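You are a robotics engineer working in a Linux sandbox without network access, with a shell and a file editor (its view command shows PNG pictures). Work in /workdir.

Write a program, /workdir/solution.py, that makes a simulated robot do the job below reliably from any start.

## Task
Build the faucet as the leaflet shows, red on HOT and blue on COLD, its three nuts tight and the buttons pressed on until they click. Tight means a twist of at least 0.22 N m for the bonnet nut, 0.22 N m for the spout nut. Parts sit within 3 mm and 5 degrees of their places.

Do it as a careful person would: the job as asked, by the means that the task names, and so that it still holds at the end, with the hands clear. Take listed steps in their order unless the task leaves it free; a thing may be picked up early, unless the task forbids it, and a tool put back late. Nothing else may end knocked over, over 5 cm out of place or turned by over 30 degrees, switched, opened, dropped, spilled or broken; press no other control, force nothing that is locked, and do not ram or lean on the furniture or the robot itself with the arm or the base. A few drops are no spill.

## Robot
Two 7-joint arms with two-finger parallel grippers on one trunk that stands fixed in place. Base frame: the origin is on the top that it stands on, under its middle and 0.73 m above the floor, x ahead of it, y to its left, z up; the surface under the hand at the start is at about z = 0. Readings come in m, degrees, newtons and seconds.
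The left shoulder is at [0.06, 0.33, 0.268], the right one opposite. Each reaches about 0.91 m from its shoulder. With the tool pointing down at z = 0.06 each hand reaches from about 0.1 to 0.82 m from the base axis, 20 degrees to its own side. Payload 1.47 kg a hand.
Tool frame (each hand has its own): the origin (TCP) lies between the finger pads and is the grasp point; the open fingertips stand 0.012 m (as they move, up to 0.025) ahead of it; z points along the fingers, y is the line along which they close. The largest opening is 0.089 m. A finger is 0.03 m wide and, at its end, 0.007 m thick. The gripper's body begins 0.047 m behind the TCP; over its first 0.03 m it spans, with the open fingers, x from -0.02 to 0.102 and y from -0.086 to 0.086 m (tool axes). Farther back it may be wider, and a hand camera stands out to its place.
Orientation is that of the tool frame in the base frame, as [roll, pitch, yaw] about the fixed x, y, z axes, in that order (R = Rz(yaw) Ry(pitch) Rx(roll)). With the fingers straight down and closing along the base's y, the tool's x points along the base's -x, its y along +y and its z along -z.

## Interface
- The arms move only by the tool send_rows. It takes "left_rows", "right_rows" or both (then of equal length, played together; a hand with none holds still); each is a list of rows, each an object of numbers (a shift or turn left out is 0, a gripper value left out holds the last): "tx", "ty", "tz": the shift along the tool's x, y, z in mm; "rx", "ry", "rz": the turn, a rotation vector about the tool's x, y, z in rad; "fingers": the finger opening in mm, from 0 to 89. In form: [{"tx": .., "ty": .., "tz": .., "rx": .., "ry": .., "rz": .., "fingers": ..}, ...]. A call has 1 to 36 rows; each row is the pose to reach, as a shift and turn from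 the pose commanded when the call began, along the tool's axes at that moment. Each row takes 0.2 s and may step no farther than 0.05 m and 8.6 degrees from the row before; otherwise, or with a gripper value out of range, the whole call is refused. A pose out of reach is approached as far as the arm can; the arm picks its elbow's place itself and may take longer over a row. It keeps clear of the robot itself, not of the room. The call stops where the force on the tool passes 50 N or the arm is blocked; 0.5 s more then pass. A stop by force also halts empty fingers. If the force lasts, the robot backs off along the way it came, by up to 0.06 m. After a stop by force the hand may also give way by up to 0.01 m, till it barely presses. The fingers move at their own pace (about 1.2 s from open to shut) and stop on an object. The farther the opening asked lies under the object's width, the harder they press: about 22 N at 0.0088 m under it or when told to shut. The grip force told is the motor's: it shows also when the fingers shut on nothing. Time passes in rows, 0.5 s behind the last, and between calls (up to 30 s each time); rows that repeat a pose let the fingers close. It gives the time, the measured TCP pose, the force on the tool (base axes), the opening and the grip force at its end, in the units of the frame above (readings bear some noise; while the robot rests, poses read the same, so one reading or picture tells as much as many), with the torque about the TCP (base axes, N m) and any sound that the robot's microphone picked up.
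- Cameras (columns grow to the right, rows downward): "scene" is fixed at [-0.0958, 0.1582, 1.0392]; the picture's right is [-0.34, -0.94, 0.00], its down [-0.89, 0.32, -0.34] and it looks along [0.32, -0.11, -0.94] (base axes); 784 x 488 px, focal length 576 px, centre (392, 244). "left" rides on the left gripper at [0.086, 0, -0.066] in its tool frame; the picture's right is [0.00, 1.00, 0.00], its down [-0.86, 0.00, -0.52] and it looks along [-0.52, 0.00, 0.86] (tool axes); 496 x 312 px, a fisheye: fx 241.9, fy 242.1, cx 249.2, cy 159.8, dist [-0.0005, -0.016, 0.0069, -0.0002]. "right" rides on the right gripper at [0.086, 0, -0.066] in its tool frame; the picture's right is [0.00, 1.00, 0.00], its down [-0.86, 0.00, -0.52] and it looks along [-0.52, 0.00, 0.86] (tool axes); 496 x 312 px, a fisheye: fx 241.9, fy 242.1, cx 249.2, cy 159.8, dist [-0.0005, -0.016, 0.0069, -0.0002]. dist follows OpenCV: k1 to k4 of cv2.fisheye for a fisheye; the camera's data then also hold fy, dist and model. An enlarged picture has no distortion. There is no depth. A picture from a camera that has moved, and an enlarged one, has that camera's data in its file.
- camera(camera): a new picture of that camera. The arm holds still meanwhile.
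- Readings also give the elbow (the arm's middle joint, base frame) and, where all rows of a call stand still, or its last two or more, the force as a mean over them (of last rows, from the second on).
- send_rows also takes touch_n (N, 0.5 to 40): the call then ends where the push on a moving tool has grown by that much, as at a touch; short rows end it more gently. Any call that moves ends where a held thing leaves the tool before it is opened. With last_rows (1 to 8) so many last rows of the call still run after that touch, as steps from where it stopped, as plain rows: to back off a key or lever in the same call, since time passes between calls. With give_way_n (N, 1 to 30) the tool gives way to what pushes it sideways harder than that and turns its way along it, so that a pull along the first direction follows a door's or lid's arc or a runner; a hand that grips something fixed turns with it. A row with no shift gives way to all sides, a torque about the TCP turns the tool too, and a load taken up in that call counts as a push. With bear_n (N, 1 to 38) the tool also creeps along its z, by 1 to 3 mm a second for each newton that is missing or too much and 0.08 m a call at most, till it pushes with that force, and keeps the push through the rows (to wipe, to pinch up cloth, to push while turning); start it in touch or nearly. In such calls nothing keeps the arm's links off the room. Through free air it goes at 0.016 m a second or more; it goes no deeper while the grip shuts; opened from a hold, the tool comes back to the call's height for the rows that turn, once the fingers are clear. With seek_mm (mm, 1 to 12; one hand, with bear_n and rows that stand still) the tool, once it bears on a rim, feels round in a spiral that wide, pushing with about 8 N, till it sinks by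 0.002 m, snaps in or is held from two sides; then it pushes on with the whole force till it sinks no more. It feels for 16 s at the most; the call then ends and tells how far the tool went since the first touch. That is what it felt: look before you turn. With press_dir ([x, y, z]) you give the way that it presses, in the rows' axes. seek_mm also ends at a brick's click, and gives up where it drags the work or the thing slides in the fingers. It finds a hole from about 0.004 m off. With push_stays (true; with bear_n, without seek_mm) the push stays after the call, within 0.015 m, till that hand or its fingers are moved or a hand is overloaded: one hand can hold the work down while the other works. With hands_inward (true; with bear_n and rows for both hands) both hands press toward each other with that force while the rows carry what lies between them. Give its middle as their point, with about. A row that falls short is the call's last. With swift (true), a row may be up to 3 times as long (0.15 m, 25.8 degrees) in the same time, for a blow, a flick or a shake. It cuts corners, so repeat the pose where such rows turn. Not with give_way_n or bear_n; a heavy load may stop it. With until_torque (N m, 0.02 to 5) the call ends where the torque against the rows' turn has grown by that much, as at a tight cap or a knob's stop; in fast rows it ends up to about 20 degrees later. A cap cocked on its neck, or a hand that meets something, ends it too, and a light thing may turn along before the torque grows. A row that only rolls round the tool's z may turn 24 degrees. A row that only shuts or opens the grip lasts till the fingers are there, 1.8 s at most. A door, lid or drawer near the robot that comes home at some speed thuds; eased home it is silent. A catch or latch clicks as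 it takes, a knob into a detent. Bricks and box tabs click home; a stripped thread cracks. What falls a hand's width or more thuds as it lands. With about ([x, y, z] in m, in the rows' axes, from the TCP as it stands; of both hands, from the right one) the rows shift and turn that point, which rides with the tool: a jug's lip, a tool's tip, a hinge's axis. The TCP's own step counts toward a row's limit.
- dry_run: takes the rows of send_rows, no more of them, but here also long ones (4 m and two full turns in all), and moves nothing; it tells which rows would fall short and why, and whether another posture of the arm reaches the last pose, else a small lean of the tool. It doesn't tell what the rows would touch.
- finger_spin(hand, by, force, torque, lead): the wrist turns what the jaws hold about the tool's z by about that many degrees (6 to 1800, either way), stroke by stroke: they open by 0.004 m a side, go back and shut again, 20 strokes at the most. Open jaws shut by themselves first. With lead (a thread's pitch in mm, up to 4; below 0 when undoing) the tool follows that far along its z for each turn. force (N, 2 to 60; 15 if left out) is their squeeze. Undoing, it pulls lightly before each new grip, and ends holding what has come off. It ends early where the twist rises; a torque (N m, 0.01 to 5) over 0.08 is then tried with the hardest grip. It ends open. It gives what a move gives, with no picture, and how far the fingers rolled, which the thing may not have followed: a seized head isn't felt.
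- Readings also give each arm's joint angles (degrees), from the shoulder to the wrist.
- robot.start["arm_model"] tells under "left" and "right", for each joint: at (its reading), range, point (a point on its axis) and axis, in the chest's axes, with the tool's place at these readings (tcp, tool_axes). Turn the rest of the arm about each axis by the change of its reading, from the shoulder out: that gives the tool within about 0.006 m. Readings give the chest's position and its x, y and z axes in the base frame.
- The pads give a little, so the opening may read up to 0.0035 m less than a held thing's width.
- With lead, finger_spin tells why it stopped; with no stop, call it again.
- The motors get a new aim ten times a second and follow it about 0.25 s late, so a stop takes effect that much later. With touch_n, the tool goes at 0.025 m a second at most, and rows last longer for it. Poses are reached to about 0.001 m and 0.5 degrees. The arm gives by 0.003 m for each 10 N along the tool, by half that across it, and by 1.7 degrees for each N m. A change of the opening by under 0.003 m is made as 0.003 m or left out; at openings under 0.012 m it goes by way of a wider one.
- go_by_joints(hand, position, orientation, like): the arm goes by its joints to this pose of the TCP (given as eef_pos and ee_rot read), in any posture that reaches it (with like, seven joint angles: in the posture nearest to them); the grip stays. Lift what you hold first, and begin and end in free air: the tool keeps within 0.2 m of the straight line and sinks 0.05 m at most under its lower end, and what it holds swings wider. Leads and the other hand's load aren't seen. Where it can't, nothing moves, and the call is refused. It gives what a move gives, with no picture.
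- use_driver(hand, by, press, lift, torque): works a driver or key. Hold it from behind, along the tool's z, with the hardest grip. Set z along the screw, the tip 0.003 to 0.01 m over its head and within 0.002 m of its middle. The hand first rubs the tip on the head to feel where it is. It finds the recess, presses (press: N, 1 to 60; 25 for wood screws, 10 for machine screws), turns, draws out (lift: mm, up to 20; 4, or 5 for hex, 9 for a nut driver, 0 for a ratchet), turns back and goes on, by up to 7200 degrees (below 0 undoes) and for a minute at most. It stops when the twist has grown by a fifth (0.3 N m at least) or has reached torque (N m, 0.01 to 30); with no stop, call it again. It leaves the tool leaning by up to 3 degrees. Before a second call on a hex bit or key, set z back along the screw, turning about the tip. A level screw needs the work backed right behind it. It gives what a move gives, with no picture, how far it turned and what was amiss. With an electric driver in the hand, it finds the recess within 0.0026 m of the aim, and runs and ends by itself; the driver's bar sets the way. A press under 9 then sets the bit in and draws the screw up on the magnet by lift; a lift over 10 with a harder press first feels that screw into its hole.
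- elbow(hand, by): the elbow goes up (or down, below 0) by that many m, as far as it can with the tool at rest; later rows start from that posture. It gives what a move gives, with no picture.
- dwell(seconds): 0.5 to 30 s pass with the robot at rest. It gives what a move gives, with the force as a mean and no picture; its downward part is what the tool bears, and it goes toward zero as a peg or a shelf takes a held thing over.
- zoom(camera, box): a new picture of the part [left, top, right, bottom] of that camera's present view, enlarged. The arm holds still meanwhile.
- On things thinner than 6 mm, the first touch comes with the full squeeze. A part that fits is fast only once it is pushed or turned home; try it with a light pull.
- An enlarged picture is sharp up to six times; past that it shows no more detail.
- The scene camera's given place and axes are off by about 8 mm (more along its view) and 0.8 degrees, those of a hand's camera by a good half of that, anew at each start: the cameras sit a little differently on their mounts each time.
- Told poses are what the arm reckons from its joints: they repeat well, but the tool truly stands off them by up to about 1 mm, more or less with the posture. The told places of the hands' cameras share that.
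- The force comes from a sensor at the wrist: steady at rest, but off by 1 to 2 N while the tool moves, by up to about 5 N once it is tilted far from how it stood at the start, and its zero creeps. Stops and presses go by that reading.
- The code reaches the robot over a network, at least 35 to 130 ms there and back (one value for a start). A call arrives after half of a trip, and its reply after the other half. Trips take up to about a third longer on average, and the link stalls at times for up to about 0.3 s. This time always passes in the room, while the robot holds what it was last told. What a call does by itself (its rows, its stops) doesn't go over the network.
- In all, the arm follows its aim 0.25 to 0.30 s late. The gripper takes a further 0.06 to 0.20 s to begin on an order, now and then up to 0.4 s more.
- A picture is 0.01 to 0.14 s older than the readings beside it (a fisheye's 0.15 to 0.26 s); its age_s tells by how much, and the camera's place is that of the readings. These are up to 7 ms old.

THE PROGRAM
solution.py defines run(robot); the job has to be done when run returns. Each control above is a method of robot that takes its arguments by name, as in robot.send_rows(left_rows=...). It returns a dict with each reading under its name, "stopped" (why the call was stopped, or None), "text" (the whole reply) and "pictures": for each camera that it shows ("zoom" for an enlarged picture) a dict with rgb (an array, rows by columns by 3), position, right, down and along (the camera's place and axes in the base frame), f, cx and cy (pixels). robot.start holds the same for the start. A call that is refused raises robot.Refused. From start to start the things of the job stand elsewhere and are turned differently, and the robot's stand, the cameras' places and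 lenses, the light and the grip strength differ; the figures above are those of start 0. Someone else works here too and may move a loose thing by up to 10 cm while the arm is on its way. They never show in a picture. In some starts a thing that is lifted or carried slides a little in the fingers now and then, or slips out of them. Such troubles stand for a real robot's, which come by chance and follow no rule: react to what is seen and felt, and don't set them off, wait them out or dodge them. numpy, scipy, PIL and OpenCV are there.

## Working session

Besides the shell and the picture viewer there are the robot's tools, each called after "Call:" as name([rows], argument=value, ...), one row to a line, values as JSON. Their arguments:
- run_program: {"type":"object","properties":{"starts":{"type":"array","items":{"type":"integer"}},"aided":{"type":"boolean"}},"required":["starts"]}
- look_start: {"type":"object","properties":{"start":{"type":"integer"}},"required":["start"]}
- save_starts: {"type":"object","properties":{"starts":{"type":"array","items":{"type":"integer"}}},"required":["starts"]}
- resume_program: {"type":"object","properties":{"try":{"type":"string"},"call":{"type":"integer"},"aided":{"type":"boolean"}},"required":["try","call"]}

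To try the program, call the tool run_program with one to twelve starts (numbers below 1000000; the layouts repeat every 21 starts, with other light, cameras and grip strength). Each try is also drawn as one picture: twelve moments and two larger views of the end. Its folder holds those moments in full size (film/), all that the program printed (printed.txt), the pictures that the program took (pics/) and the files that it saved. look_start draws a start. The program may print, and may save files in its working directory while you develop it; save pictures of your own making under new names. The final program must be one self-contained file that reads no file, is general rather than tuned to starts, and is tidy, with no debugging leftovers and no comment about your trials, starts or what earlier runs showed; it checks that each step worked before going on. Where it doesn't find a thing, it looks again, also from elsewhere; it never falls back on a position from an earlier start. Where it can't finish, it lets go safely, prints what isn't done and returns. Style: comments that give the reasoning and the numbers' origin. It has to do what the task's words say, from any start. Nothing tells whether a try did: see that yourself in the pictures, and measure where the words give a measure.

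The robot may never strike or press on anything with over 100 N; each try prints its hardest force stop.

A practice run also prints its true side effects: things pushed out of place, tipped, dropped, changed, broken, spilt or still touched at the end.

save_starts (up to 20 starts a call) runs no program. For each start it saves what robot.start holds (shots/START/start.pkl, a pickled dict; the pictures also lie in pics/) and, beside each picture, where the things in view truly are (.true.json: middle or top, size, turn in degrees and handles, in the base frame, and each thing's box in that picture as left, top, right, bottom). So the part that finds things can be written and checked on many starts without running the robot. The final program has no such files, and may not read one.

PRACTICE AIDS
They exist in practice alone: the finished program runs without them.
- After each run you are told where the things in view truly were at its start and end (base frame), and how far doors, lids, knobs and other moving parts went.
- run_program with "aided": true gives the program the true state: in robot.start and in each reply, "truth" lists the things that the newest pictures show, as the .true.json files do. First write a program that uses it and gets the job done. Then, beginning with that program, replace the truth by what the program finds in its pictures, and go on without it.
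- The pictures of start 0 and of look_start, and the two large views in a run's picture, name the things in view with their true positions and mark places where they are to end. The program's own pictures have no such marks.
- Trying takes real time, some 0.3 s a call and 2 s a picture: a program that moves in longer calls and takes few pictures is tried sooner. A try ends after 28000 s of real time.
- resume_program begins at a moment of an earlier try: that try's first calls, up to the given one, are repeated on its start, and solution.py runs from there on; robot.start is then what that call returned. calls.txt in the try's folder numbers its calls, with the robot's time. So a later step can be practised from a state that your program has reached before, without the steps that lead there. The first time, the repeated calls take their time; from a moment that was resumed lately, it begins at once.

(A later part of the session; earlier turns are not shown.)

```bash
cd /workdir && cat src/45_bench.py src/55_look.py
```

```text
# ---------------------------------------------------------------- what stands where

TABLE = prism((0, 0), 0, 2000)
KIT_AREA = (30, 650), (-560, 560)  # where the kit may be laid out, in x and y
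WORK_AREA = (-150, 650), (-590, 590)  # the table within reach
DECK_TOP, DECK_BOTTOM = 63.0, 45.0


def first_floor(kind_name):
    """The height of a part's foot as the kit is laid out: three in a holder, the spout on a rest."""
    return {"cartridge": 5.0, "diverter": 5.0, "spout": 14.5}.get(kind_name, 0.0)


class Bench:
    """The stand, the leaflet and the parts, as last seen."""

    def __init__(self):
        self.parts = parts_in_order()
        self.middle = None  # under the centre post
        self.frame = LEVEL  # of the stand: x to its back, y to its left
        self.hot_side = 1
        self.leaflet, self.holders, self.margins = [], [], []
        self.strays = []  # places where something lies that is not known yet

    def named(self, kind_name):
        return [part for part in self.parts if part.kind_name == kind_name]

    def on_stand(self, x, y, z=0.0):
        return self.middle + self.frame @ [x, y, z]

    def side(self, post):
        """1 for the left post, 0 for the centre one and -1 for the right one."""
        return {"hot": self.hot_side, "centre": 0, "cold": -self.hot_side}[post]

    def post(self, side):
        return self.on_stand(0, side * POST_SPACING, POST_TOP[side])

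    def stand(self):
        """Its deck, the body's bar and posts, its legs and the brackets that screw them down."""
        yaw = bearing(self.frame[:, 0])
        return [prism(self.middle, DECK_TOP, 0, yaw, 88, 288, DECK_BOTTOM), prism(self.middle, 69, 0, yaw, 30, 236, DECK_TOP),
                *[prism(self.post(side), top, 15) for side, top in POST_TOP.items()],
                *[prism(self.on_stand(0, y), top, 0, yaw, length, 18) for y in (-135, 135)
                  for top, length in ((DECK_TOP, 88), (22, 126))]]

    def things(self, without=None):
        """Everything on the table."""
        if self.middle is None:  # not seen yet: nothing in the work area is taller than the built faucet
            return [prism((0, 0), 170, 2000), prism((760, 0), LEAFLET_TOP, 0, 0, 400, 2000)]
        prisms = self.stand() + self.leaflet + self.holders
        for part in self.parts:
            if part.foot is not None and part is not without:
                prisms += part.prisms()
        return prisms

    def obstacles(self):
        """What a way across the table passes over; a stray may be as large as a shroud."""
        return [TABLE] + self.things() + self.margins + [prism(place, place[2] + 50, 30) for place in self.strays]

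    def around(self, part):
        """What a loose part rests on, and everything else."""
        things = self.things(without=part)
        under = (plan_distances(part.middle, things) < 0) & (tops(things) < part.top)
        return [TABLE] + list(compress(things, under)), list(compress(things, ~under))

    def screen(self, part, spot):
        """A test for the points of a part near that spot that the stand or a holder hides from an eye."""
        things = nearby(spot, self.stand() + self.holders, 2 * part.extent + 70)
        return lambda points, eye: (distances(sight_lines(points, eye, np.arange(0, 80, 12)), things) < -2).any(1)

    def find_body(self, views):
        """Each post that seems to show suggests a place for all three; the views then vote."""
        spots, guesses = grid((180, 500), (-320, 320), 36), []
        for side, offsets in ((0, [0]), (1, [-POST_SPACING, POST_SPACING])):
            for fit, _ in distinct(scan(views, POST[side], [(LEVEL, POST_TOP[side] * UP)], spots, 19), 8, 6):
                guesses += [Fit(0, at_height(fit.foot + offset * frame[:, 1], POST_TOP[0]), frame)
                            for offset in offsets for frame in map(yawed, range(-18, 19, 6))]
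        # The cameras are not calibrated yet and disagree by up to 12 mm.
        best = max(guesses, key=lambda fit: support(views, BODY, fit, 12), default=None)
        if best is None or support(views, BODY, best, 12) < 0.5:
            return False
        self.middle, self.frame = at_height(best.foot, 0), best.frame
        self.place_leaflet(self.on_stand(100, 0), self.frame)  # until it is seen, it may stand that close
        return True

    def place_leaflet(self, foot, frame):
        """As a flight of steps, finest where the fingers get near."""
        heights = np.r_[0, 5, 10, 16, 24, 34, 46, np.arange(60, LEAFLET_TOP + 1, 30)]
        self.leaflet = [prism(foot + frame @ (low * LEAFLET_RISE + [110, 0, 0]), high, 1, bearing(frame[:, 0]), 220, LEAFLET_WIDTH)
                        for low, high in zip(heights, heights[1:])]

    def find_leaflet(self, views):
        half, guesses = LEAFLET_WIDTH / 2, []
        stances = [(yawed(yaw), 0 * UP) for yaw in range(-14, 15, 2)]
        for y in (-half, half):
            spots = grid((self.middle[0] + 90, 660), (y - 200, y + 200), 80)
            corner = leaflet_model((0, -0.6 * y), [0], 70)
            for rough, view in distinct(scan(views, corner, stances, spots, 42, 1.5), 10, 5):
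                guesses += [fit._replace(foot=fit.foot - y * fit.frame[:, 1])
                            for fit, _ in scan([view], corner, stances, np.array([rough.foot]), 25, 1.5)]
        whole = leaflet_model((-half, half), (-half, half), 170)
        best = max(guesses, key=lambda fit: support(views, whole, fit, 5), default=None)
        log("found", "leaflet", best.foot, bearing(best.frame[:, 0]), [support(views, whole, best, 5)])
        if best and support(views, whole, best, 5) > 0.55:
            showing = [view for view in views if view.inside(view.project(whole.outline(*best[1:], view.eye)[0])).mean() > 0.2]
            best = fit_outline(showing, whole, best.foot, best.frame, 1, turns=[UP]) if showing else best
            log("refit", best.score, best.foot, bearing(best.frame[:, 0]), len(showing))
            self.place_leaflet(at_height(best.foot, 0), best.frame)

    def read_labels(self, views):
        """The stand's front carries a coloured square 11 mm wide before each of its two words."""
        def share(colour, y):
            patch = self.on_stand(-35.5, y, DECK_TOP) + grid((-4, 4), (-4, 4), 2)
            return max(view.share(colour, patch) for view in views)

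        self.hot_side = 1 if share("red", 120.5) + share("blue", -82) >= share("blue", 120.5) + share("red", -82) else -1

    def sightings(self, part, views, spots):
        """Where the views may show the part standing as it does in the kit, the likeliest place first."""
        model, period, offset = part.kind.model, part.kind.period, first_floor(part.kind_name) * UP
        others = self.leaflet + COLUMNS + [p for other in self.parts if other is not part and other.foot is not None
                                           for p in other.prisms() if not other.done]

        def in_the_open(fit, view):
            """A match on, in or behind a known thing is a trick of that thing's edges."""
            middle = fit.foot + part.height / 2 * UP
            sight = middle + np.linspace(0.02, 0.5, 40)[:, None] * (view.eye - middle)
            return plan_distances(middle, others).min() > 0 and clearance(sight, others + self.stand()) > -2

        def with_tube(hub, frame):
            """The view that shows the spout's hub may not show its tube."""
            showing = [view for view in views if view.inside(view.project(hub.foot + frame @ part.centre))]
            return self.rate(part, showing, hub._replace(frame=frame), 6)

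        def confirmed(fit, view):
            """What matches in one view only is mostly something else, at another height."""
            exact = fit_outline([view], model, fit.foot, fit.frame, 1.5, turns=[UP] * bool(period))
            agreed = part.painted([view], exact._replace(score=support(views, model, exact, 12))).score
            return Fit((fit.score + agreed) / 2, at_height(exact.foot, fit.foot[2]), exact.frame)

        # It is enough to look for a part's turn where its round middle shows.
        matches = [match for match in scan(views, model.hub(), [(LEVEL, offset)], spots, 19) if in_the_open(*match)]
        if part.kind_name == "spout":
            return ranked(max((with_tube(hub, yawed(yaw)) for yaw in range(0, 360, 3)), key=by_score)
                          for hub, _ in distinct(matches, 20, 10))
        if period:
            turned = [(yawed(yaw), offset) for yaw in np.arange(0, period, 3 if period > 90 else 6)]
            matches = [match for fit, view in distinct(matches, 8, 16)
                       for match in scan([view], model, turned, np.array([fit.foot - offset]), 3)]
        matches = [(part.painted([view], fit), view) for fit, view in matches if fit.score > 0.35]
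        return ranked(confirmed(*match) for match in distinct(matches, max(14, 1.6 * part.radius), 6))

    def likely_spots(self, kind_name):
        """The diverter is too plain to be told from glints at a distance, but it stands midway
        between the cartridges in their holder."""
        hot, cold = (part.foot for part in self.named("cartridge"))
        if kind_name == "diverter" and hot is not None and cold is not None and abs(flat(hot - cold) - 100) < 12:
            self.holders = [prism((hot + cold) / 2, 22, 0, bearing(hot - cold), 152, 52)]
            return np.array([at_height((hot + cold) / 2, 0)])
        return grid(*KIT_AREA, 36)

    def find_parts(self, views):
        """The most distinctive parts come first, so that the plain ones are not mistaken for them."""
        for kind_name in ("ring", "bonnet nut", "button", "seal", "cartridge", "diverter", "spout", "plate",
                          "shroud", "handle", "spout nut"):
            parts = self.named(kind_name)
            for colour in {part.colour for part in parts}:
                alike = [part for part in parts if part.colour == colour]
                found = self.sightings(alike[0], views, self.likely_spots(kind_name))
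                log("found", kind_name, colour, [round(fit.score, 2) for fit in found])
                for part, fit in zip(alike, found):
                    if fit.score > 0.4:
                        part.foot, part.frame = fit.foot, fit.frame
        (spout,) = self.named("spout")
        if spout.foot is not None:  # its rest: a board, a peg in the hub and a block under the nozzle
            self.holders += [prism(spout.foot + spout.frame @ [x, 0, 0], top, 0, spout.yaw, length, width)
                             for x, top, length, width in ((85, 15, 226, 56), (0, 30, 28, 28), (175, 60, 30, 30))]

    def mark_margins(self):
        """Other people's things may stand to either side of the kit. They are not surveyed, so the table
        there counts as full: to the height of a flower pot, and of a leaflet in line with this one."""
        ys = [y for _, y, *_ in self.things()]
        self.margins = [prism((x + 500, y), top, 0, 0, 1000, 1000)
                        for edge, side in ((min(ys), -1), (max(ys), 1))
                        for x, gap, top in ((-300, 45, 80), (self.middle[0] + 200, 120, LEAFLET_TOP))
                        for y in [edge + side * (gap + 500)]]

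    # ---- parts that have fallen or been moved

    def leads(self, part, view, before):
        """Spots on the table or the deck where a view shows something new that no known part
        accounts for, each with a score for how much that looks like the part."""
        news = view.news(before)
        for other in self.parts:
            if other.foot is not None:
                outline = cv2.convexHull(np.int32(view.project(other.outline())))
                cv2.drawContours(news, [outline], 0, 0, cv2.FILLED)
                cv2.drawContours(news, [outline], 0, 0, 9)
        table = grid(*WORK_AREA, 6)
        spots = np.vstack([table[plan_distances(table, self.leaflet + COLUMNS).min(1) > -5],
                           self.on_stand(0, 0, DECK_TOP + 7) + grid((-42, 42), (-144, 144), 6) @ self.frame.T])
        pixels = view.project(spots + 10 * UP)  # a part's middle is about that far over what it lies on
        window = int(2 * min(part.extent, 30) * view.f / view.eye[2])
        cover = sample(cv2.blur(np.float32(news), (window, window)), pixels) * view.inside(pixels)
        leads = []
        while cover.max() > 0.1:
            spot = spots[cover.argmax()]
            if cover.max() > 0.25:
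                self.strays.append(spot)
            for fit in self.matches(part, [view], [spot], max(15, 0.8 * part.extent))[:1]:
                share = sample(news, view.project(part.kind.model.surface(fit.foot, fit.frame, view.eye))).mean()
                leads.append((fit.score * min(1.0, share / 0.4), at_height(fit.foot + fit.frame @ part.centre, spot[2])))
            cover[np.linalg.norm(spots - spot, axis=1) < max(30, part.extent)] = 0
        return leads

    def rival(self, part, fit):
        """The known part of the same colour that stands where this one seems to, if any."""
        middle = fit.foot + part.height / 2 * fit.frame[:, 2]
        return next((other for other in self.parts if other is not part and other.foot is not None
                     and other.colour == part.colour and clearance(middle[None], other.prisms()) < -2), None)

    def rate(self, part, views, fit, reach=2.0):
        """Discounts a fit that lacks the part's colour, or that matches only with its hub, as on any ring."""
        if part.kind_name in ("spout", "handle"):
            fit = fit._replace(score=fit.score * min(1.0, support(views, part.kind.model.limbs(), fit, reach) / 0.4))
        return part.painted(views, fit)

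    def levels(self, part, spot):
        """The spot at all heights at which a part may rest there: on the table, or caught on something."""
        things = [thing for thing in self.things(without=part) if thing not in self.leaflet]
        highest = tops(nearby(spot, things, min(part.extent, 30))).max(initial=0)
        return [at_height(spot, z) for z in np.linspace(0, highest, int(np.ceil(highest / 15)) + 1)]

    def possible(self, part, fit, slack):
        """Whether the part would be borne in that pose, and not be in a known part's place."""
        outline = fit.foot + part.hull @ fit.frame.T
        bearers = self.things(without=part) + COLUMNS + [TABLE] * part.rests(fit.frame)
        crown = fit.foot + part.height * fit.frame[None, :, 2]
        pierced = part.kind_name in CAPS and clearance(crown, self.stand()) < -slack  # a brass post looks like a nut
        return (clearance(outline, [TABLE] + self.stand()[:1]) > -slack and clearance(outline, bearers) < slack
                and not pierced and not self.rival(part, fit))

    def matches(self, part, views, spots, reach):
        """The part's best matches around some spots, whichever way it lies; the best first."""
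        model, hidden = part.kind.model, self.screen(part, spots[0])
< truncated lines 248-285 >
... for fit in unlike(matches, 5)]
        best = max([refine(fit, 6, free=False) for fit in resting] + [refine(fit, 14) for fit in turned + resting],
                   key=by_score, default=Fit(0.0, spot, LEVEL))
        best = max(best, refine(best, 1), refine(flipped(best), 1), key=by_score)
        return flipped(best)._replace(score=best.score) if part.reversible and best.frame[2, 2] < 0 else best

    def record(self, part, fit):
        """Takes a fit for the part's pose. If it seems about to rest on the table, it does."""
        part.foot, part.frame = fit.foot, fit.frame
        if part.rests(part.frame) and part.outline()[:, 2].min() < 4:
            middle = part.middle
            part.frame, offset = part.stance(part.settled(part.frame))
            part.foot = at_height(middle, 0) + offset
        self.strays = [place for place in self.strays if plan_distances(place, part.prisms()).min() > 25]
        for other in self.parts:
            if other is not part and other.foot is not None and not other.done \
                    and clearance(other.middle[None], part.prisms()) < -6 and other.foot[2] >= part.foot[2] - 20:
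                other.lose(other.middle)  # two things cannot stand in one place


# ---------------------------------------------------------------- looking

# Where a hand's camera takes overviews from (y on its own side), 390 mm up: each covers about
# 330 x 660 mm of the table, in two enlarged halves.
STATIONS = [(40, 130), (200, 105), (335, 230), (470, 330), (470, 110)]
HALVES = [(75, 0, 265, 190), (233, 0, 423, 190)]
# In two close views clutter scores 0.4 at most, and a part in a mistaken stance 0.55.
LIKELY, SURE = 0.45, 0.6


class Lookout(Mover):
    """Finds things with the hands' cameras."""

    def __init__(self, robot):
        super().__init__(robot)
        self.first_views = {}  # by arm and station

    def overview(self, arm, station):
        pose = Pose(np.zeros(3), 0, 17)  # the lean brings the camera's view down past the fingers
        self.go(arm, pose.moved([station[0], station[1] * arm.side, 390] - pose.axes @ CAMERA_PLACE), fingers=89)
        views = [arm.picture(box) for box in HALVES]
        keep_all("survey", arm.name, views)
        return views

    def survey(self):
        self.first_views = {(arm, station): self.overview(arm, station) for arm in self.arms for station in STATIONS}
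        sights = [(arm, view) for (arm, _), views in self.first_views.items() for view in views]
        if not self.bench.find_body([view for _, view in sights]):
            sights += [(arm, view) for arm in self.arms[::-1] for x in (270, 400) for view in self.overview(arm, (x, 30))]
        views = [view for _, view in sights]
        if self.bench.middle is None and not self.bench.find_body(views):
            raise Trouble("the faucet's body is not to be seen")
        for arm in self.arms[::-1]:
            self.calibrate(arm)
            table = grid((120, 450), (-430, 430), 12)
            arm.gains = WOOD / np.median(np.vstack([view.colours(table) for owner, view in sights if owner is arm]), 0)
        for arm, view in sights:
            view.correct(arm.mount, arm.gains)
        self.bench.find_leaflet(views)
        self.bench.read_labels(views)
        self.bench.find_parts(views)
        self.bench.mark_margins()
        for view in views:
            view.fields.clear()

    def working_yaw(self, arm):
        """At the stand the camera faces along it, away from the arm: clear of spout and leaflet."""
        return bearing(self.bench.frame[:, 0]) - 90 * arm.side

    def calibrate(self, arm):
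        """Finds the camera's mounting error and the posts, from views of the posts all round."""
        sides, sights = list(POST_TOP), []
        arm.posts = {side: self.bench.post(side) for side in sides}
        first = np.concatenate([arm.mount] + [arm.posts[side][:2] for side in sides])

        def errors(x):
            # Each in units of a sight's error, 0.2 mm: the mount is told to 5 mm and 0.008 rad.
            out = [x[:3] / 25, x[3:6] / 0.04, (x[6:] - first[6:]) / 200]
            for side, told, seen in sights:
                axes, eye = mounted(told, x[:6])
                miss = axes @ (at_height(x[6 + 2 * sides.index(side):], POST_TOP[side]) - eye) - seen
                out.append(miss - 0.6 * unit(seen) * (miss @ unit(seen)))  # depth is the weaker measure
            return np.concatenate(out)

        for over, swing, z, targets in ((0, 80, 275, sides), (0, 0, 225, [0]), (0, -70, 175, [0]), (0, 80, 175, [0]),
                                        (0, 0, 175, [0]), (arm.side, 0, 175, [arm.side]), (-arm.side, 0, 175, [-arm.side])):
            self.go(arm, Pose(at_height(arm.posts[over], z), self.working_yaw(arm) + swing * arm.side))
            doubt = 22 if len(sights) < 5 else 12
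            for side in targets:
                view = arm.zoom(arm.posts[side], 15 + doubt)
                # The post's size in the picture is open too, so the fit starts at several distances.
                fit = max((fit_outline([view], POST[side], arm.posts[side] + far * unit(arm.posts[side] - view.eye),
                                       reach=doubt, slack=ANYWHERE) for far in (0, -8, 8)), key=by_score)
                keep("post", side, view, arm.posts[side])
                log("post", side, fit.score, fit.foot - arm.posts[side])
                if fit.score > 0.55:
                    sights.append((side, view.told, view.axes @ (fit.foot - view.eye)))
            result = least_squares(errors, first, x_scale=[1, 1, 1, 0.005, 0.005, 0.005] + [1] * 6, loss="soft_l1", f_scale=0.4)
            arm.mount = result.x[:6]
            arm.posts = {side: at_height(result.x[6 + 2 * k:], POST_TOP[side]) for k, side in enumerate(sides)}
        across = arm.posts[1] - arm.posts[-1]
        log("mount", arm.name, arm.mount * [1, 1, 1, 1000, 1000, 1000], arm.posts, len(sights), np.std(result.fun[12:]))
        if len(sights) < 6 or abs(flat(across) - 2 * POST_SPACING) > 3:
            raise Trouble("the pictures of the posts do not agree")
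        self.bench.middle, self.bench.frame = at_height(arm.posts[0], 0), yawed(bearing(across) - 90)

    def viewpoints(self, part, target):
        """An arm, two poses side by side from which it sees the target, and the place between them:
        from above if it can, and not from a place that was used before. Two views along a long part
        would not tell its slope, so they lie across it as it was last seen."""
        things, distance, options = self.bench.things() + COLUMNS, 150 + 1.3 * part.extent, []
        screens = [thing for thing in things if clearance(target[None], [thing]) > 2 and part.extent < 60]
        for yaw, slant, far in product(range(0, 360, 30), (0, 25, 45, 58), (distance, distance + 70)):
            pose = Pose(target, yaw, 20 - slant)
            toward = turn(np.radians(slant) * heading(yaw + 90)) @ UP
            eyes = [target + far * unit(toward + side * heading(yaw + 90)) for side in (-0.25, 0.25)]  # 28 degrees apart
            poses = [pose._replace(tcp=eye - pose.axes @ CAMERA_PLACE) for eye in eyes]
            way = np.linspace(poses[0].hand(89), poses[1].hand(89), 6)
            if clearance(way, nearby(way.mean((0, 1)), things, 300) + [TABLE] + self.bench.margins) > 12:
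                lines = np.vstack([np.linspace(target, eye, 30)[2:] for eye in eyes])
                hidden = np.sum(distances(lines[::2], screens) < 6)
                place = target + far * toward
                cost = (0.3 * slant + 0.1 * far + 10 * hidden + sum(20 for old in part.seen_from if flat(old - place) < 40)
                        + 0.3 * (part.extent > 60) * abs(wrap(yaw - part.yaw, 180)))
                options += [(cost + 0.2 * max(0, strain + 40) + 5 * arm.parked + 0.03 * abs(arm.wrist_turn(poses[0])),
                             arm, poses, place)
                            for arm in self.arms for strain in [max(map(arm.strain, poses))] if strain < -10]
        return [option[1:] for option in sorted(options, key=lambda option: option[0])]

    def inspect(self, part, spot):
        """The part's best fit near a spot, whichever way up, from close views."""
        def both_views(point, radius):
            poses.sort(key=lambda pose: np.linalg.norm(pose.tcp - arm.tcp))
            first = arm.zoom(point, radius)
            arm.line(poses[1], 40)
            return [first, arm.zoom(point, radius)]

        best, reach = Fit(0.0, spot, LEVEL), max(35, part.extent)
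        try:
            arm, poses, place = self.reachable(self.viewpoints(part, spot + 10 * UP))
        except Trouble:
            return best
        part.seen_from.append(place)
        self.go(arm, poses[0], fingers=89)
        levels = self.bench.levels(part, spot)
        wide = both_views(spot + 10 * UP, 0.6 * part.extent + reach + 3 * len(levels))
        keep_all("wide", part.name, wide, spot, truth_of(part))
        matches = [(fit, None) for fit in self.bench.matches(part, wide, levels, reach) if fit.score > 0.25]
        for rough, _ in distinct(matches, part.extent, 2):
            views = both_views(rough.foot + rough.frame @ part.centre, part.extent + 16)
            fit = self.bench.identify(part, views, rough.foot - part.stance(rough.frame)[1])
            keep_all("pair", part.name, views, rough.foot - part.stance(rough.frame)[1], truth_of(part))
            log("inspect", part.name, spot, rough.score, "->", fit.score, fit.foot + fit.frame @ part.centre, "tilt", angle_between(fit.frame[:, 2], UP), truth_of(part))
            # Where it was found before and could not be had, it may have been something else.
            doubt = 0.8 ** min(3, sum(fit.score < SURE + 0.1 and flat(fit.foot - foot) < 8 for foot in part.found_at))
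            best = max(best, fit._replace(score=fit.score * doubt), key=by_score)
            if best.score > LIKELY:
                break
        log(*(["not at", spot] if not matches else ["dry ok"]))
        return best

    def spots_to_inspect(self, part):
        """Where a missing part may be, the likeliest first; takes overviews as it goes."""
        near = self.bench.middle if part.last_place is None else part.last_place
        if plan_distances(near, self.bench.stand()).min() < 0 and near[2] > 50:
            yield at_height(near, DECK_TOP + 14)
        elif near[2] < 70:
            yield at_height(near, 0)
        doubtful, views = [], []
        for arm, station in sorted(self.first_views, key=lambda s: flat(near - [s[1][0], s[1][1] * s[0].side, 0])):
            views += self.overview(arm, station)
            leads = [lead for view, before in zip(views[-2:], self.first_views[arm, station])
                     for lead in self.bench.leads(part, view, before)]
            log("leads", part.name, arm.name, station, leads)
            doubtful += leads
            yield from (spot for score, spot in sorted(leads, key=lambda lead: -lead[0]) if score > 0.3)
        # It may have stood there all along, lie on the fitted parts, which the leads leave out, or under the deck.
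        floor = first_floor(part.kind_name)
        doubtful += [(fit.score - 0.2, at_height(fit.foot + fit.frame @ part.centre, floor))
                     for fit in self.bench.sightings(part, views, grid(*KIT_AREA, 36))]
        places = [self.bench.on_stand(0, y, DECK_TOP + 14) for y in (-116, -58, 0, 58, 116)] \
            + [self.bench.on_stand(-25, y) for y in (-90, -30, 30, 90)]
        doubtful += [(0.4 - flat(place - near) / 1500 - 0.1 * (place[2] == 0), place) for place in places]
        yield from (spot for _, spot in sorted(doubtful, key=lambda lead: -lead[0])[:24])

    def find(self, part):
        self.bench.strays, tried, best = [], [], Fit(0.0, None, None)
        for spot in self.spots_to_inspect(part):
            if all(np.linalg.norm(spot - other) > 15 for other in tried):
                tried.append(spot)
                fit = self.inspect(part, spot)
                if 0.35 < fit.score < SURE:
                    fit = max(fit, self.inspect(part, fit.foot - part.stance(fit.frame)[1]), key=by_score)
                best = max(best, fit, key=by_score)
                if best.score > LIKELY:
                    break
        if best.score < 0.33:
            raise Trouble("it is nowhere to be seen")
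        part.found_at.append(best.foot)
        self.bench.record(part, best)

    def look_closely(self, arm, part):
        """Measures a loose part afresh; tells how far it stands from where it was thought to."""
        model, turns = part.kind.model, [UP] * bool(part.kind.period or flat(part.axis) > 0.1)
        # The plate's middle tells enough, as the jaws square it.
        view = arm.zoom(part.middle, 56 if part.kind_name == "plate" else part.extent + 14)
        angles = np.linspace(-12, 12, 2 * int(part.extent / 10) + 3) if turns else [0]
        stances = [(yawed(angle) @ part.frame, 0 * UP) for angle in angles]
        hidden = self.bench.screen(part, part.foot)
        rough = max((part.painted([view], fit) for fit in try_stances(view, model, stances, part.foot, 12, 0.5)), key=by_score)
        fit = self.bench.rate(part, [view], fit_outline([view], model, rough.foot, rough.frame, 2, turns=turns, hidden=hidden))
        keep("look", part.kind_name, view, part.foot, part.frame)
        log("look", part.name, fit.score, fit.foot, "off", fit.foot - part.foot, "yaw", bearing(fit.frame[:, 0]), part.yaw)
        if fit.score < 0.36:
            part.lose(part.middle)
            raise Trouble("it is not where it was seen")
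        shift, part.foot, part.frame = flat(fit.foot - part.foot), at_height(fit.foot, part.foot[2]), fit.frame
        return shift

    def look_in_hand(self, arm):
        """Measures whether the held part has slid down in the fingers. The camera looks straight
        down the spout's hub, which hangs far out: there it measures where that is sideways."""
        hold, (foot, frame) = arm.hold, arm.held_pose()
        part, spout = hold.part, hold.part.kind_name == "spout"
        view = arm.zoom(foot + (part.height / 2 - 4) * frame[:, 2], max(part.radius, part.height / 2) + 14)
        fit = fit_outline([view], part.kind.model.hub() if spout else part.kind.model, foot, frame, 4 if spout else 9,
                          np.diag([2, 2, 1] if spout else [0.4, 0.4, 6]), hidden=arm.hides)
        shift = (fit.foot - foot) * ([1, 1, 0] if spout else UP)
        keep("hand", part.kind_name, view, arm.tcp, arm.axes, arm.gap, arm.hold[1:], truth_of(part))
        log("in hand", part.name, fit.score, "shift", (fit.foot - foot) @ arm.axes, "gap", arm.gap, true_hold(arm))
        if fit.score < 0.3 and part.kind_name not in ("spout", "seal"):  # a seal is as black as the pads
            raise Trouble("it does not sit in the fingers as it should")
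        if fit.score > 0.45 and (spout or shift[2] < -2):
            arm.hold = hold._replace(foot=hold.foot + shift @ arm.axes)
```

```bash
cd /workdir && cat src/60_handle.py
```

```text
# ---------------------------------------------------------------- picking up and passing on

MEETING_PLACE = np.array([330.0, 0.0, 280.0])  # over the stand, where both arms are at ease even when level


class Handler(Lookout):
    """Gets a part into a hand, the right way up."""

    def grasp_pose(self, hold, floors):
        """The tool on a loose part, drawn back to keep the tips off what it rests on; and by how much."""
        pose = hold.tool(hold.part.foot, hold.part.frame)
        tips = [[x, side * (hold.width / 2 + y), fingertip(hold.width)]
                for x in (-15, -5, 5, 15) for y in (0, 8) for side in (-1, 1)]
        back = max(0, rise_needed(pose.tcp + tips @ pose.axes.T, floors, 1.6)) / -pose.axes[2, 2]
        return pose.back(back), back

    def grasps(self, part, holds):
        """The ways to take a part that leave room for the hand, easiest first. Each is an arm, the
        poses from which it looks at the part and at which it grips, and the hold."""
        floors, things = self.bench.around(part)
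        things = nearby(part.middle, things, 250)
        top, options = at_height(part.middle, part.top), []
        if nearby(part.middle, KEEP_OUT, 35):  # wide open, the fingers pass either side of that zone
            holds = holds + [hold._replace(opening=89) for hold in holds]
        for hold in holds:
            pose, back = self.grasp_pose(hold, floors)
            # The boxes that stand for the fingers are generous, which a makeshift hold may use up.
            poses, room, least = [pose], np.inf, -1.0 if hold.end is None else 1.5
            while back <= hold.spare and room > least and len(poses) < 9:
                points = poses[-1].hand(hold.opening)
                room = min(room, clearance(points, things), clearance(points, COLUMNS) - 4,
                           np.inf if clearance(points, floors) > 0 else least)
                # It backs along the fingers' line, until the camera has a view and nothing is overhead.
                if len(poses) > 3 and not roofed(points, things):
                    break
                poses.append(poses[-1].back(28) if poses[1:] else hold.approach(pose))
            if not (3 < len(poses) < 9 and room > least):
                continue
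            hover = poses[-1]
            sight = clearance(np.linspace(top, hover.tcp + hover.axes @ CAMERA_PLACE, 12)[1:], things + COLUMNS)
            # In degrees of lean, roughly: room for the fingers and for the camera's view count most.
            cost = (0.5 * angle_between(pose.axes[:, 2], -UP) + 2 * max(0, 10 - room)
                    + np.clip(part.radius - sight, 0, 20) - 2 * min(0, clearance(pose.hand(89), self.bench.margins))
                    + sum(40 for yaw in part.failed_yaws if abs(wrap(pose.yaw - yaw, 180)) < 25)
                    - 20 * min(0, clearance(pose.hand(hold.opening), KEEP_OUT)) + 0.1 * (hold.opening - hold.width))
            if hold.end is None:
                cost += 4 * back
            else:  # a hold that is not ready takes a hand-over, or two if it covers the top
                cost += (abs(wrap(hold.pitch, 90)) * (0.5 + 8 / part.height) + 0.5 * abs(hold.width - part.kind.widths[hold.end])
                         + (not hold.ready) * (160 if hold.end == TOP else 100))
            options += [(cost + 0.2 * max(0, strain + 30) + 0.02 * abs(arm.wrist_turn(pose)) + 3 * arm.parked
                         + 0.015 * flat(pose.tcp - arm.shoulder), arm, [hover, pose], hold)
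                        for arm in self.arms for strain in [max(arm.strain(pose), arm.strain(hover))] if strain <= 0]
        chosen = []
        for _, arm, (hover, pose), hold in sorted(options, key=lambda option: option[0]):
            if not any(arm is rival and abs(wrap(pose.yaw - other.yaw)) < 40 and abs(pose.lean - other.lean) < 12
                       for rival, (_, other), _ in chosen):
                chosen.append((arm, [hover, pose], hold))
        return chosen

    def proper_grasps(self, part):
        """The plate is too long to be lifted clear of the deck by a leaning hand, or from under its edge."""
        holds = table_holds(part)
        if part.kind_name == "plate" and part.top < 20:
            holds = [hold for hold in holds if abs(wrap(hold.pitch, 180)) < 10 and not roofed(part.outline(), self.bench.stand())]
        return self.grasps(part, holds)

    def unblock(self, part):
        """Makes room around a part: sets a loose neighbour aside, or else slides the part itself."""
        for other in self.bench.parts:
            if other is not part and other.foot is not None and not other.done \
                    and flat(other.middle - part.middle) < part.extent + other.extent + 50:
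                foot, other.foot = other.foot, None
                helps = self.proper_grasps(part)
                other.foot = foot
                if helps and other.axis[2] > 0.99 and not first_floor(other.kind_name) and self.proper_grasps(other):
                    log("set aside", other.name)
                    return self.set_down(self.pick(other))
        self.slide(part)

    def slide(self, part):
        """Slides a part to where there is room, with one corner of the shut fingers: hooked into its
        hole if it has one, or else pressing on its top."""
        start, hub = part.foot, part.foot + part.height / 4 * part.axis
        top = at_height(hub, tops(nearby(hub, part.prisms(), 0)).max())
        others = self.bench.around(part)[1] + COLUMNS
        shadows = [thing[:3] + [-np.inf] + thing[4:] for thing in others]  # under the deck there is no room either
        outline = part.outline() * [1, 1, 0] + UP
        moves = []
        for distance, direction in product((25, 45, 70), range(0, 360, 15)):
            rooms = [clearance(outline + d * heading(direction), shadows) for d in range(0, distance + 1, 5)]
            if min(rooms) > min(rooms[0], 2) - 0.5:
                moves.append((0.4 * distance - min(rooms[-1], 35), distance * heading(direction)))
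        ways = []
        for cost, move in sorted(moves, key=lambda move: move[0])[:12]:
            part.foot = start + move
            cost += 100 * (not self.proper_grasps(part))
            part.foot = start
            for yaw, lean in product(range(0, 360, 20), (22, 34, 48, -22, -34)):
                pose = Pose(top, yaw, lean)
                pose = pose.moved(-pose.axes @ [-15 * np.sign(lean), 0, fingertip(0)])
                poses = [pose.moved(6 * UP).back(80), pose, pose.moved(1.3 * move)]
                hands = [p.hand(0) for p in (poses[0], pose.moved(6 * UP), pose.moved(-5 * UP), poses[2].moved(-5 * UP))]
                room = clearance(np.vstack(hands), others + [TABLE])
                # The corner's steep side leads, as its flat side would ride up out of a hole.
                askew = abs(wrap(yaw + 180 * (lean > 0) - bearing(move)))
                ways += [(cost + 3 * max(0, 10 - room) + 0.2 * max(0, strain + 30) + 0.3 * askew + abs(lean) / 2, arm, poses, move)
                         for arm in self.arms for strain in [max(map(arm.strain, poses))] if room > 0 > strain]
        arm, poses, move = self.reachable([way[1:] for way in sorted(ways, key=lambda way: way[0])])
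        log("slide", part.name, arm.name, poses[1], move)
        self.go(arm, poses[0], fingers=40)
        self.look_closely(arm, part)
        pose = poses[1].moved(part.foot - start)
        arm.fingers(0)
        arm.feel(pose.moved(6 * UP), 8, 15)
        if arm.feel(pose.moved(-5 * UP), 4, 1.5):
            arm.send([arm.pose] * 4 + arm.between(arm.pose, arm.pose.moved(move), 4), bear_n=4, press_dir=(-UP @ arm.axes).tolist())
            play = 0.0
        else:
            play = 10.0  # from the hole's middle to its wall
            arm.feel(arm.pose.moved(move + play * unit(move)), 12)
        log("slid", play, arm.tcp - pose.tcp, arm.force)
        part.foot = part.foot + at_height(arm.tcp - pose.tcp, 0) - play * unit(move)
        arm.line(arm.pose.moved(-play / 3 * unit(move)).at_height(pose.tcp[2] + 6), 4)
        arm.line(arm.pose.back(80))

    def grip(self, arm, hold, foot, frame):
        """Shuts the jaws on a part that has this pose."""
        arm.fingers(0)
        log("gripped", hold.part.name, arm.gap, arm.reply[arm.name + "_finger_force"], arm.force)
        if not hold.width - 5.5 < arm.gap < hold.width + 4:  # the pads give by up to 3.5 mm, and rubber by more
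            arm.fingers(hold.opening)
            raise Trouble("the fingers did not close on it")
        # The jaws centre the part between them, and square it to their faces.
        arm.hold = hold._replace(foot=np.where([1, 0, 1], (foot - arm.tcp) @ arm.axes, hold.foot))

    def line_up(self, part):
        """Brings a hand to where it sees that the part is as the grasp was planned for."""
        for _ in range(4):
            ways = self.proper_grasps(part)
            if part.failed_yaws[1:] or not part.rests(part.frame, 18):  # then a deep grip matters most
                ways = self.grasps(part, makeshift_holds(part))[:6] + ways
            elif len(ways) < 5:
                ways += self.grasps(part, makeshift_holds(part))
            try:
                arm, (hover, _), hold = self.reachable(ways)
            except Trouble:
                self.unblock(part)
                continue
            log("plan", part.name, arm.name, hover, "end", hold.end, "pitch", hold.pitch, len(ways))
            self.go(arm, hover, fingers=hold.opening)
            if self.look_closely(arm, part) < 5:
                return arm, hold
        raise Trouble("the hand does not get lined up with it")

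    def pick(self, part):
        try:
            arm, hold = self.line_up(part)
        except Trouble:
            part.lose(part.last_place if part.foot is None else part.middle)
            raise
        pose, _ = self.grasp_pose(hold, self.bench.around(part)[0])
        hover, foot, frame = arm.pose, part.foot, part.frame
        part.failed_yaws.append(pose.yaw)
        part.lose(part.middle)
        try:
            if (arm.feel(hold.approach(pose).back(10), 15, 15) or arm.feel(pose, 8)) and np.linalg.norm(arm.tcp - pose.tcp) > 2.5:
                log("met", arm.tcp - pose.tcp, arm.force)
                raise Trouble("the fingers met something on their way to it")
            self.grip(arm, hold, foot, frame)
            arm.step_out()
            if roofed(arm.body(pose), self.bench.things()):
                arm.move([pose.moved(3 * UP)] + arm.between(pose.moved(3 * UP), hover.moved(3 * UP), 6))
            else:
                arm.send(arm.between(arm.pose, arm.pose.moved(30 * UP), 6))
                if arm.tcp[2] < pose.tcp[2] + 20:  # folded up close to its shoulder, the arm can rise only outward
                    log("outward", arm.tcp - pose.tcp, arm.joints)
                    arm.line(hover, 6)
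        except Trouble:
            arm.step_out()
            arm.line(hover)
            raise
        part.failed_yaws = []
        return arm

    def set_down(self, arm):
        """Puts the held part on the freest spot of the table nearby, if possible as it will stay."""
        part, hold = arm.hold.part, arm.hold
        rests = [(0, part.settled(LEVEL))] if hold.ready else [(0, part.settled(part.frame)), (40, part.frame)]
        things, ways = self.bench.obstacles()[1:] + COLUMNS, []
        spots = grid((150, 500), (-400, 400), 25)
        # Close to a column, the arms are folded too tightly to take it up again in the usual way.
        rooms = np.minimum(plan_distances(spots, things).min(1), plan_distances(spots, COLUMNS).min(1) - 100)
        costs = 0.05 * flat(spots - arm.tcp) - np.minimum(rooms, 70)
        for index, yaw, (cost, rest) in product(np.argsort(costs)[:30], range(0, 360, 30), rests):
            frame, offset = part.stance(yawed(yaw) @ rest)
            pose = hold.tool(spots[index] + offset, frame)
            fall = max(0, 1 - pose.hand(hold.width + 8)[:, 2].min())
            pose = pose.moved(fall * UP)
            room = min(clearance(arm.body(p), things) for p in (pose, pose.moved(50 * UP)))
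            if room > 10 and arm.strain(pose) < -10 and not roofed(arm.body(pose), things):
                ways.append((cost + costs[index] + 8 * fall - min(room, 50) + 0.05 * abs(arm.wrist_turn(pose)), pose))
        _, (above, pose), _ = self.reachable([(arm, [pose.moved(12 * UP), pose], None)
                                              for _, pose in sorted(ways, key=lambda way: way[0])])
        self.go(arm, above)
        for _ in range(2):  # the force's reading may jump by a few newtons as the hand sets off
            if not arm.feel(pose.moved(-3 * UP), 5, 1.5) or arm.tcp[2] < pose.tcp[2] + 2:
                break
        log("set down", part.name, arm.held_pose()[0], arm.tcp - pose.tcp, arm.force)
        self.let_go(arm)
        self.bench.record(part, Fit(1.0, part.foot, part.frame))
        arm.line(hold.approach(arm.pose))

    def let_go(self, arm):
        part, width = arm.hold.part, arm.hold.width
        part.foot, part.frame = arm.held_pose()
        arm.hold = None
        arm.fingers(width + 8)

    def meetings(self, giver, taker):
        """Ways to pass a part on, as the giver's pose, and the taker's hold and pose; easiest first.
        The hands point at each other, or form a V that is open at the top."""
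        hold, things, options = giver.hold, self.bench.things(), []
        for take in next_holds(hold):
            between = unit(hold.frame[2] - take.frame[2])  # in the part's axes, from the giver to the taker
            for spin in range(0, 360, 15):
                toward = [0.0, -giver.side, 0.0]
                frame = frame_around(np.array(toward)) @ yawed(spin) @ frame_around(between).T
                foot = MEETING_PLACE - frame @ (hold.frame.T @ (fingertip(hold.width) * UP - hold.foot))
                give, pose = hold.tool(foot, frame), take.tool(foot, frame)
                room = hand_distances((pose.back(5).hand(take.width + 8) - give.tcp) @ give.axes, hold.width).min()
                strain = max(giver.strain(give), taker.strain(pose), taker.strain(pose.back(150)))
                if room > -2 and strain < 0 and clearance(np.vstack([giver.body(give), pose.hand(89)]), things) > 15:
                    # Best with the fingers pointing down, and the cameras on top.
                    options.append((sum(60 * p.axes[2, 2] - 30 * p.axes[2, 0] + 0.1 * abs(arm.wrist_turn(p))
                                        for arm, p in ((giver, give), (taker, pose))) + 5 * max(0, 3 - room), give, take, pose))
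        return [option[1:] for option in sorted(options, key=lambda option: option[0])]

    def hand_over(self, giver):
        """Passes a part that was picked up on its side or upside down to the other hand."""
        taker = self.arms[giver is self.arms[0]]
        part = giver.hold.part
        for give, take, pose in self.meetings(giver, taker)[:8]:
            self.make_room(giver)
            if giver.can_follow(giver.route(give, self.bench.obstacles())):
                self.go(giver, give)
                giver.raise_elbow()
                if taker.can_follow(taker.route(pose.back(150), self.bench.obstacles()) + [pose]):
                    break
        else:
            raise Trouble("the hands cannot meet")
        log("meet", part.name, give, pose, take.end)
        self.travel(taker, pose.back(150), fingers=89)
        taker.raise_elbow()
        try:
            self.take_over(giver, taker, take)
        finally:
            empty = giver if taker.hold else taker
            empty.line(empty.pose.back(40), 8)
            empty.line(empty.pose.back(100))
            self.park(empty)
        part.frame = LEVEL if take.end == TOP else DOWNWARD
        return taker

    def take_over(self, giver, taker, take):
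        """The two arms disagree by up to 4 mm, so the taker goes by what it sees itself."""
        part, (foot, frame) = take.part, giver.held_pose()
        middle, views = foot + frame @ part.centre, []
        for aside in (-40, 40):
            pose = take.tool(foot, frame).back(30 + part.extent / 2 + part.height / 2)
            taker.line(pose.moved(aside * pose.axes[:, 1]))
            views.append(taker.zoom(middle, min(part.extent, 100) + 16))
        turns = LEVEL if part.kind.period else frame_around(frame[:, 2]).T[:2]
        fit = fit_outline(views, part.kind.model, foot, frame, 9, np.diag([5.0, 5.0, 5.0]), turns, giver.hides)
        keep_all("meet", part.name, views, foot, frame, giver.tcp, giver.axes, giver.gap)
        log("met", part.name, fit.score, "off", (fit.foot + fit.frame @ part.centre - middle) @ pose.axes, angle_between(fit.frame[:, 2], frame[:, 2]), true_hold(giver))
        if fit.score < 0.3:
            raise Trouble("the other hand does not see it between the fingers")
        pose = take.tool(fit.foot, fit.frame)
        taker.line(take.approach(pose), fingers=take.width + 8)
        taker.feel(pose.back(5), 5, 3.0)
        if taker.feel(pose, 4, 0.7):  # on a short part, the two pairs of fingertips meet
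            taker.line(taker.pose.back(0.8))
        short = (pose.tcp - taker.tcp) @ pose.axes[:, 2]
        log("felt", short, take.spare, taker.force, giver.force)
        if short > take.spare:
            raise Trouble("the other hand does not get its fingers around it")
        self.grip(taker, take, fit.foot, fit.frame)
        width, giver.hold = giver.hold.width, None
        giver.fingers(width + FINGER_PLAY)
        log("passed", taker.force, giver.force)
```

```bash
cd /workdir && cat src/70_job.py src/90_run.py
```

```text
# ---------------------------------------------------------------- the job

NUT_TORQUE = 0.32  # N m: the 0.22 asked for, with a margin for the wrist sensor's drift
THREAD_PITCH = 1.5
SPOUT_DRAG = 2.0  # how far its nut takes the spout along, clockwise, as it gets tight
# The fingers' gap for pressing a part home, clear of the post or stem that sticks out through it.
STRADDLE = {"plate": 40, "ring": 32, "spout": 32, "shroud": 14, "handle": 12}
# A push of over 5 N swivels these in the pads. With its foot that low, each is left to the fingertips.
WELL_ON = {"spout": 113, "handle": 141}


class Job(Handler):
    def place(self, arm, part, height):
        """The point at that height on the axis of the part's post, as this arm reckons it."""
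        return at_height(arm.posts[self.bench.side(part.post)], height)

    def square_yaw(self, part):
        return bearing(self.bench.frame[:, 0]) + {"plate": 90, "spout": 180}.get(part.kind_name, 0)

    def fitting_frame(self, arm):
        """The held part's turn on its post: square to the stand, and the easiest for the arm."""
        part, things = arm.hold.part, self.bench.things() + COLUMNS
        points = hand_points(arm.hold.width + 8)
        points = points[points[:, 2] < -15]

        def cost(frame):
            pose = arm.hold.tool(self.place(arm, part, part.kind.stop), frame)
            room = clearance(pose.tcp + points @ pose.axes.T, things)
            # The posts were measured with the wrist within 70 degrees of the working yaw.
            return (max(0, abs(wrap(pose.yaw - self.working_yaw(arm))) - 45) + 20 * max(0, 10 - room)
                    + 0.3 * abs(arm.wrist_turn(pose) - arm.wrist_turn(arm.pose)) + 50 * max(0, arm.strain(pose) + 5))

        square = self.square_yaw(part) + SPOUT_DRAG * (part.kind_name == "spout")
        return min(map(yawed, square + np.arange(0, 360, part.kind.period or 5)), key=cost)

    def measure_on_post(self, arm, part, frame):
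        """The part's best fit anywhere along its post; the seat wins unless another is clearly better."""
        kind, place = part.kind, self.place(arm, part, 0)
        view = arm.zoom(at_height(place, kind.seat + part.height), 34 + kind.period / 12)
        model, turns = (kind.model.hub(), []) if part.kind_name == "spout" else (kind.model, [UP] * bool(kind.period))
        slack, hidden = np.diag([0.5, 0.5, 2]), self.bench.screen(part, place)
        fits = [part.painted([view], fit_outline([view], model, at_height(place, z), frame, 2, slack, turns, hidden))
                for z in np.arange(kind.seat, kind.entry + 3, 4)]
        keep("after", part.name, view, place, frame, arm.tcp, arm.axes, arm.gap, truth_of(part))
        log("on post", part.name, fits[0].score, fits[0].foot - at_height(place, kind.seat), "best", max(fits, key=by_score)[:2], "yaw", bearing(fits[0].frame[:, 0]), truth_of(part))
        return max(fits, key=lambda fit: fit.score * (1.2 if fit is fits[0] else 1))

    def lower(self, arm):
        """Brings the held part over its post and down as far as the hand can take it."""
        part, frame = arm.hold.part, self.fitting_frame(arm)
        kind, spout = part.kind, part.kind_name == "spout"
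        self.go(arm, arm.hold.tool(self.place(arm, part, kind.entry + 15), frame))
        self.look_in_hand(arm)
        arm.feel(arm.hold.tool(self.place(arm, part, kind.entry + 3), frame), 4)
        goal = arm.hold.tool(self.place(arm, part, kind.stop - 1), frame).tcp[2]
        force, deep_enough = 5 if part.kind_name in WELL_ON else 12, WELL_ON.get(part.kind_name, kind.stop + 2)
        for attempt in range(3):
            arm.feel(arm.pose.at_height(goal), force, 1.5, give_way_n=1)  # the chamfers then steer the hand
            height = arm.held_pose()[0][2]
            log("lowered", part.name, arm.held_pose()[0] - self.place(arm, part, 0), "force", arm.force, arm.pose[1:], true_hold(arm))
            if height < deep_enough or attempt == 2:
                break
            arm.send([arm.pose] * 2, bear_n=min(force, 8), seek_mm=4, press_dir=(-UP @ arm.axes).tolist())
            log("sought", part.name, arm.held_pose()[0] - self.place(arm, part, 0), "force", arm.force)
            arm.line(arm.pose.moved(UP))
        if spout:  # if it has swivelled, its hub is higher than the hand reckons
            height = max(height, self.measure_on_post(arm, part, frame).foot[2] - 3)
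        if height > WELL_ON.get(part.kind_name, max(deep_enough, kind.entry - 4)):
            arm.line(arm.pose.moved((kind.entry + 10 - arm.held_pose()[0][2]) * UP), 6)
            raise Trouble("it does not go onto its post")
        self.let_go(arm)
        part.on_post = True

    def go_over_post(self, arm, part, height, gap):
        """Brings the empty hand upright over the part's post, and only there changes the fingers' gap."""
        pose = Pose(self.place(arm, part, height), arm.pose.yaw)
        if flat(arm.tcp - pose.tcp) > 25 and (part.kind_name != "spout" or not part.on_post):
            pose = pose._replace(yaw=self.working_yaw(arm))
        self.go(arm, pose, margin=8)
        if abs(arm.gap - gap) > 3:
            arm.fingers(gap)

    def tighten(self, arm, part):
        """Runs a nut down with the wrist, which turns about the tool's own axis."""
        kind = part.kind
        reach = kind.tips + fingertip(kind.widths[TOP])  # from the nut's foot to the TCP
        place = self.place(arm, part, min(part.foot[2], kind.stop + 1) + reach)
        if np.linalg.norm(arm.tcp - place) > 15:
            self.go_over_post(arm, part, place[2] + 30, kind.widths[TOP] + FINGER_PLAY)
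        pose = Pose(place, arm.pose.yaw)
        arm.line(pose.moved(3 * UP))
        arm.line(pose)
        for _ in range(6):  # a call makes two to three of the four and a half turns
            stopped = arm.command("finger_spin", by=1440, force=15, torque=NUT_TORQUE, lead=THREAD_PITCH)
            log("spin", arm.pose, arm.tcp[2] - reach, arm.gap, arm.reply[arm.name + "_ft_torque"])
            if stopped and arm.tcp[2] - reach > kind.seat + 3.5:  # askew: turned back, it drops into the thread's start
                arm.command("finger_spin", by=-450, force=30, lead=-THREAD_PITCH)
            elif stopped and "torque asked for" in stopped:
                return
        raise Trouble("it does not get tight")

    def press(self, arm, part):
        """Pushes a part home with the fingertips; tells whether it then feels seated."""
        gap, kind = STRADDLE.get(part.kind_name, 0), part.kind
        reach = part.height + fingertip(gap)  # from the part's foot to the TCP
        self.go_over_post(arm, part, max(kind.entry, part.top) + fingertip(gap) + 10, gap)
        arm.feel(arm.pose.at_height(kind.seat + reach - 14), 25, 1.2)  # the arm gives by 8 mm under that force
        log("pressed", part.name, arm.tcp[2] - reach - kind.seat, arm.force)
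        return abs(arm.tcp[2] - reach - kind.seat) < 2.5

    def seal_is_in(self, arm, part):
        """Straight down its bore, a seal that lies flat is a black ring around the brass floor."""
        top = self.place(arm, part, part.kind.seat + part.height)
        pose = Pose(top, self.working_yaw(arm), 17)
        self.go(arm, pose._replace(tcp=at_height(top, 240) - pose.axes @ CAMERA_PLACE), fingers=45)
        view = arm.zoom(top, 18)
        ring, floor = (view.share("black", top + radius * heading(np.arange(0, 360, 10.0))) for radius in (7, 1.5))
        keep("bore", part.name, view, top, truth_of(part))
        log("bore", ring, floor, truth_of(part))
        return ring > 0.7 and floor < 0.5

    def see_on_post(self, arm, part):
        """Looks whether the part is on its post, and notes how it sits there."""
        if part.kind_name == "seal":
            fit = Fit(float(self.seal_is_in(arm, part)), self.place(arm, part, part.kind.seat), LEVEL)
        else:
            self.go_over_post(arm, part, 185, max(arm.gap, 45))
            fit = self.measure_on_post(arm, part, yawed(part.yaw))
        part.foot, part.frame, part.on_post = fit.foot, fit.frame, True
        if fit.score < 0.33:
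            part.lose(self.place(arm, part, part.kind.entry))
        return part.on_post

    def sits_right(self, arm, part):
        if not self.see_on_post(arm, part):
            raise Trouble("it is not on its post")
        askew = abs(wrap(part.yaw - self.square_yaw(part), 90)) if part.kind_name == "handle" else 0
        return abs(part.foot[2] - part.kind.seat) < 2.5 and askew < 3.5

    def square_spout(self, arm):
        """Tells whether the spout still points straight ahead after its nut was tightened. If not,
        shutting the jaws around its tube turns it back."""
        (spout,) = self.bench.named("spout")
        foot, square = self.place(arm, spout, spout.kind.seat), yawed(self.square_yaw(spout))
        self.go(arm, Pose(at_height(foot + square @ [90, 0, 0], 250), self.working_yaw(arm)), fingers=60)
        view = arm.zoom(foot + square @ [75, 0, 45], 100)
        turned = [(square @ yawed(angle), 0 * UP) for angle in np.arange(-20, 20.1, 0.5)]
        spout.frame = max((spout.painted([view], fit) for fit in try_stances(view, SPOUT, turned, foot, 0.5, 0.4)),
                          key=by_score).frame
        keep("spout", "spout", view, foot, square, truth_of(spout))
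        log("spout yaw", wrap(spout.yaw - self.square_yaw(spout)), truth_of(spout), self.square_yaw(spout))
        if abs(wrap(spout.yaw - self.square_yaw(spout))) < 3:
            return True
        pose = tube_hold(spout, 90, 0).tool(foot, square @ yawed(SPOUT_DRAG / 2))
        self.go(arm, pose.moved(50 * UP), fingers=89)
        arm.feel(pose, 8)
        arm.fingers(20)
        arm.fingers(60)
        arm.line(pose.moved(50 * UP))
        return False

    def finish(self, arm, part):
        """Makes a part that is on its post fast, and checks it. What does not sit right is taken
        off again by the next attempt, except for a nut, which that one tightens anew."""
        if part.kind_name.endswith("nut"):
            self.tighten(arm, part)
            part.done = self.sits_right(arm, part) and (part.kind_name != "spout nut" or self.square_spout(arm))
        elif part.kind_name in ("spout", "button"):
            part.on_post = self.press(arm, part) or self.sits_right(arm, part)
            part.done = part.on_post and (part.kind_name == "spout" or "snap" in arm.heard)
        else:
            if not (seated := self.sits_right(arm, part)):
                self.press(arm, part)
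                seated = self.sits_right(arm, part)
            part.on_post = part.done = seated
        if not part.done:
            raise Trouble("it does not sit right")
        part.foot = self.place(arm, part, part.kind.seat)

    def empty_hands(self):
        for arm in self.arms:
            if arm.hold:
                part = arm.hold.part
                self.set_down(arm)
                part.lose(part.middle)  # after a mishap it may not have sat in the fingers as reckoned

    def fit(self, part):
        """One attempt to fit a part, from wherever the last attempt left it."""
        self.empty_hands()
        arm = min(self.arms, key=lambda arm: arm.parked)
        if part.foot is None:
            fell_at_post = part.last_place is not None and flat(part.last_place - self.place(arm, part, 0)) < 20
            if not (fell_at_post and self.see_on_post(arm, part)):
                self.find(part)
        if not part.on_post:
            arm = self.pick(part)
            if arm.hold.awkward:
                self.empty_hands()
                self.find(part)
                arm = self.pick(part)
            if arm.hold.end is None:
                raise Trouble("it lies so that no hand gets a good hold of it")
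            while not arm.hold.ready:
                arm = self.hand_over(arm)
            self.lower(arm)
        self.finish(arm, part)

    def build(self):
        persist("the survey", self.survey, 3)
        for part in self.bench.parts:
            for arm in self.arms:
                arm.heard = ""
            persist("the " + part.name, lambda: self.fit(part), 10)

    def withdraw(self):
        persist("putting a part down", self.empty_hands, 3)
        for arm in self.arms:
            persist("clearing the hands", lambda: self.park(arm), 3)


def persist(name, step, attempts):
    for _ in range(attempts):
        try:
            return step()
        except (Trouble, ValueError, cv2.error) as trouble:  # the last two come of a picture that shows nothing
            log(*(["dry ok"] if isinstance(trouble, Trouble) else ["CRASH", __import__("traceback").format_exc()]))
            print(f"Trouble with {name}: {trouble}")
    raise Trouble(f"{attempts} attempts at {name} have failed")


def run(robot):
    job = Job(robot)
    for stage in (job.build, job.withdraw):
        try:
            stage()
        except Trouble as trouble:
            print("Giving up:", trouble)
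    missing = [part.name for part in job.bench.parts if not part.done]
    print("Not done: " + ", ".join(missing) if missing else "The faucet is built.")
```

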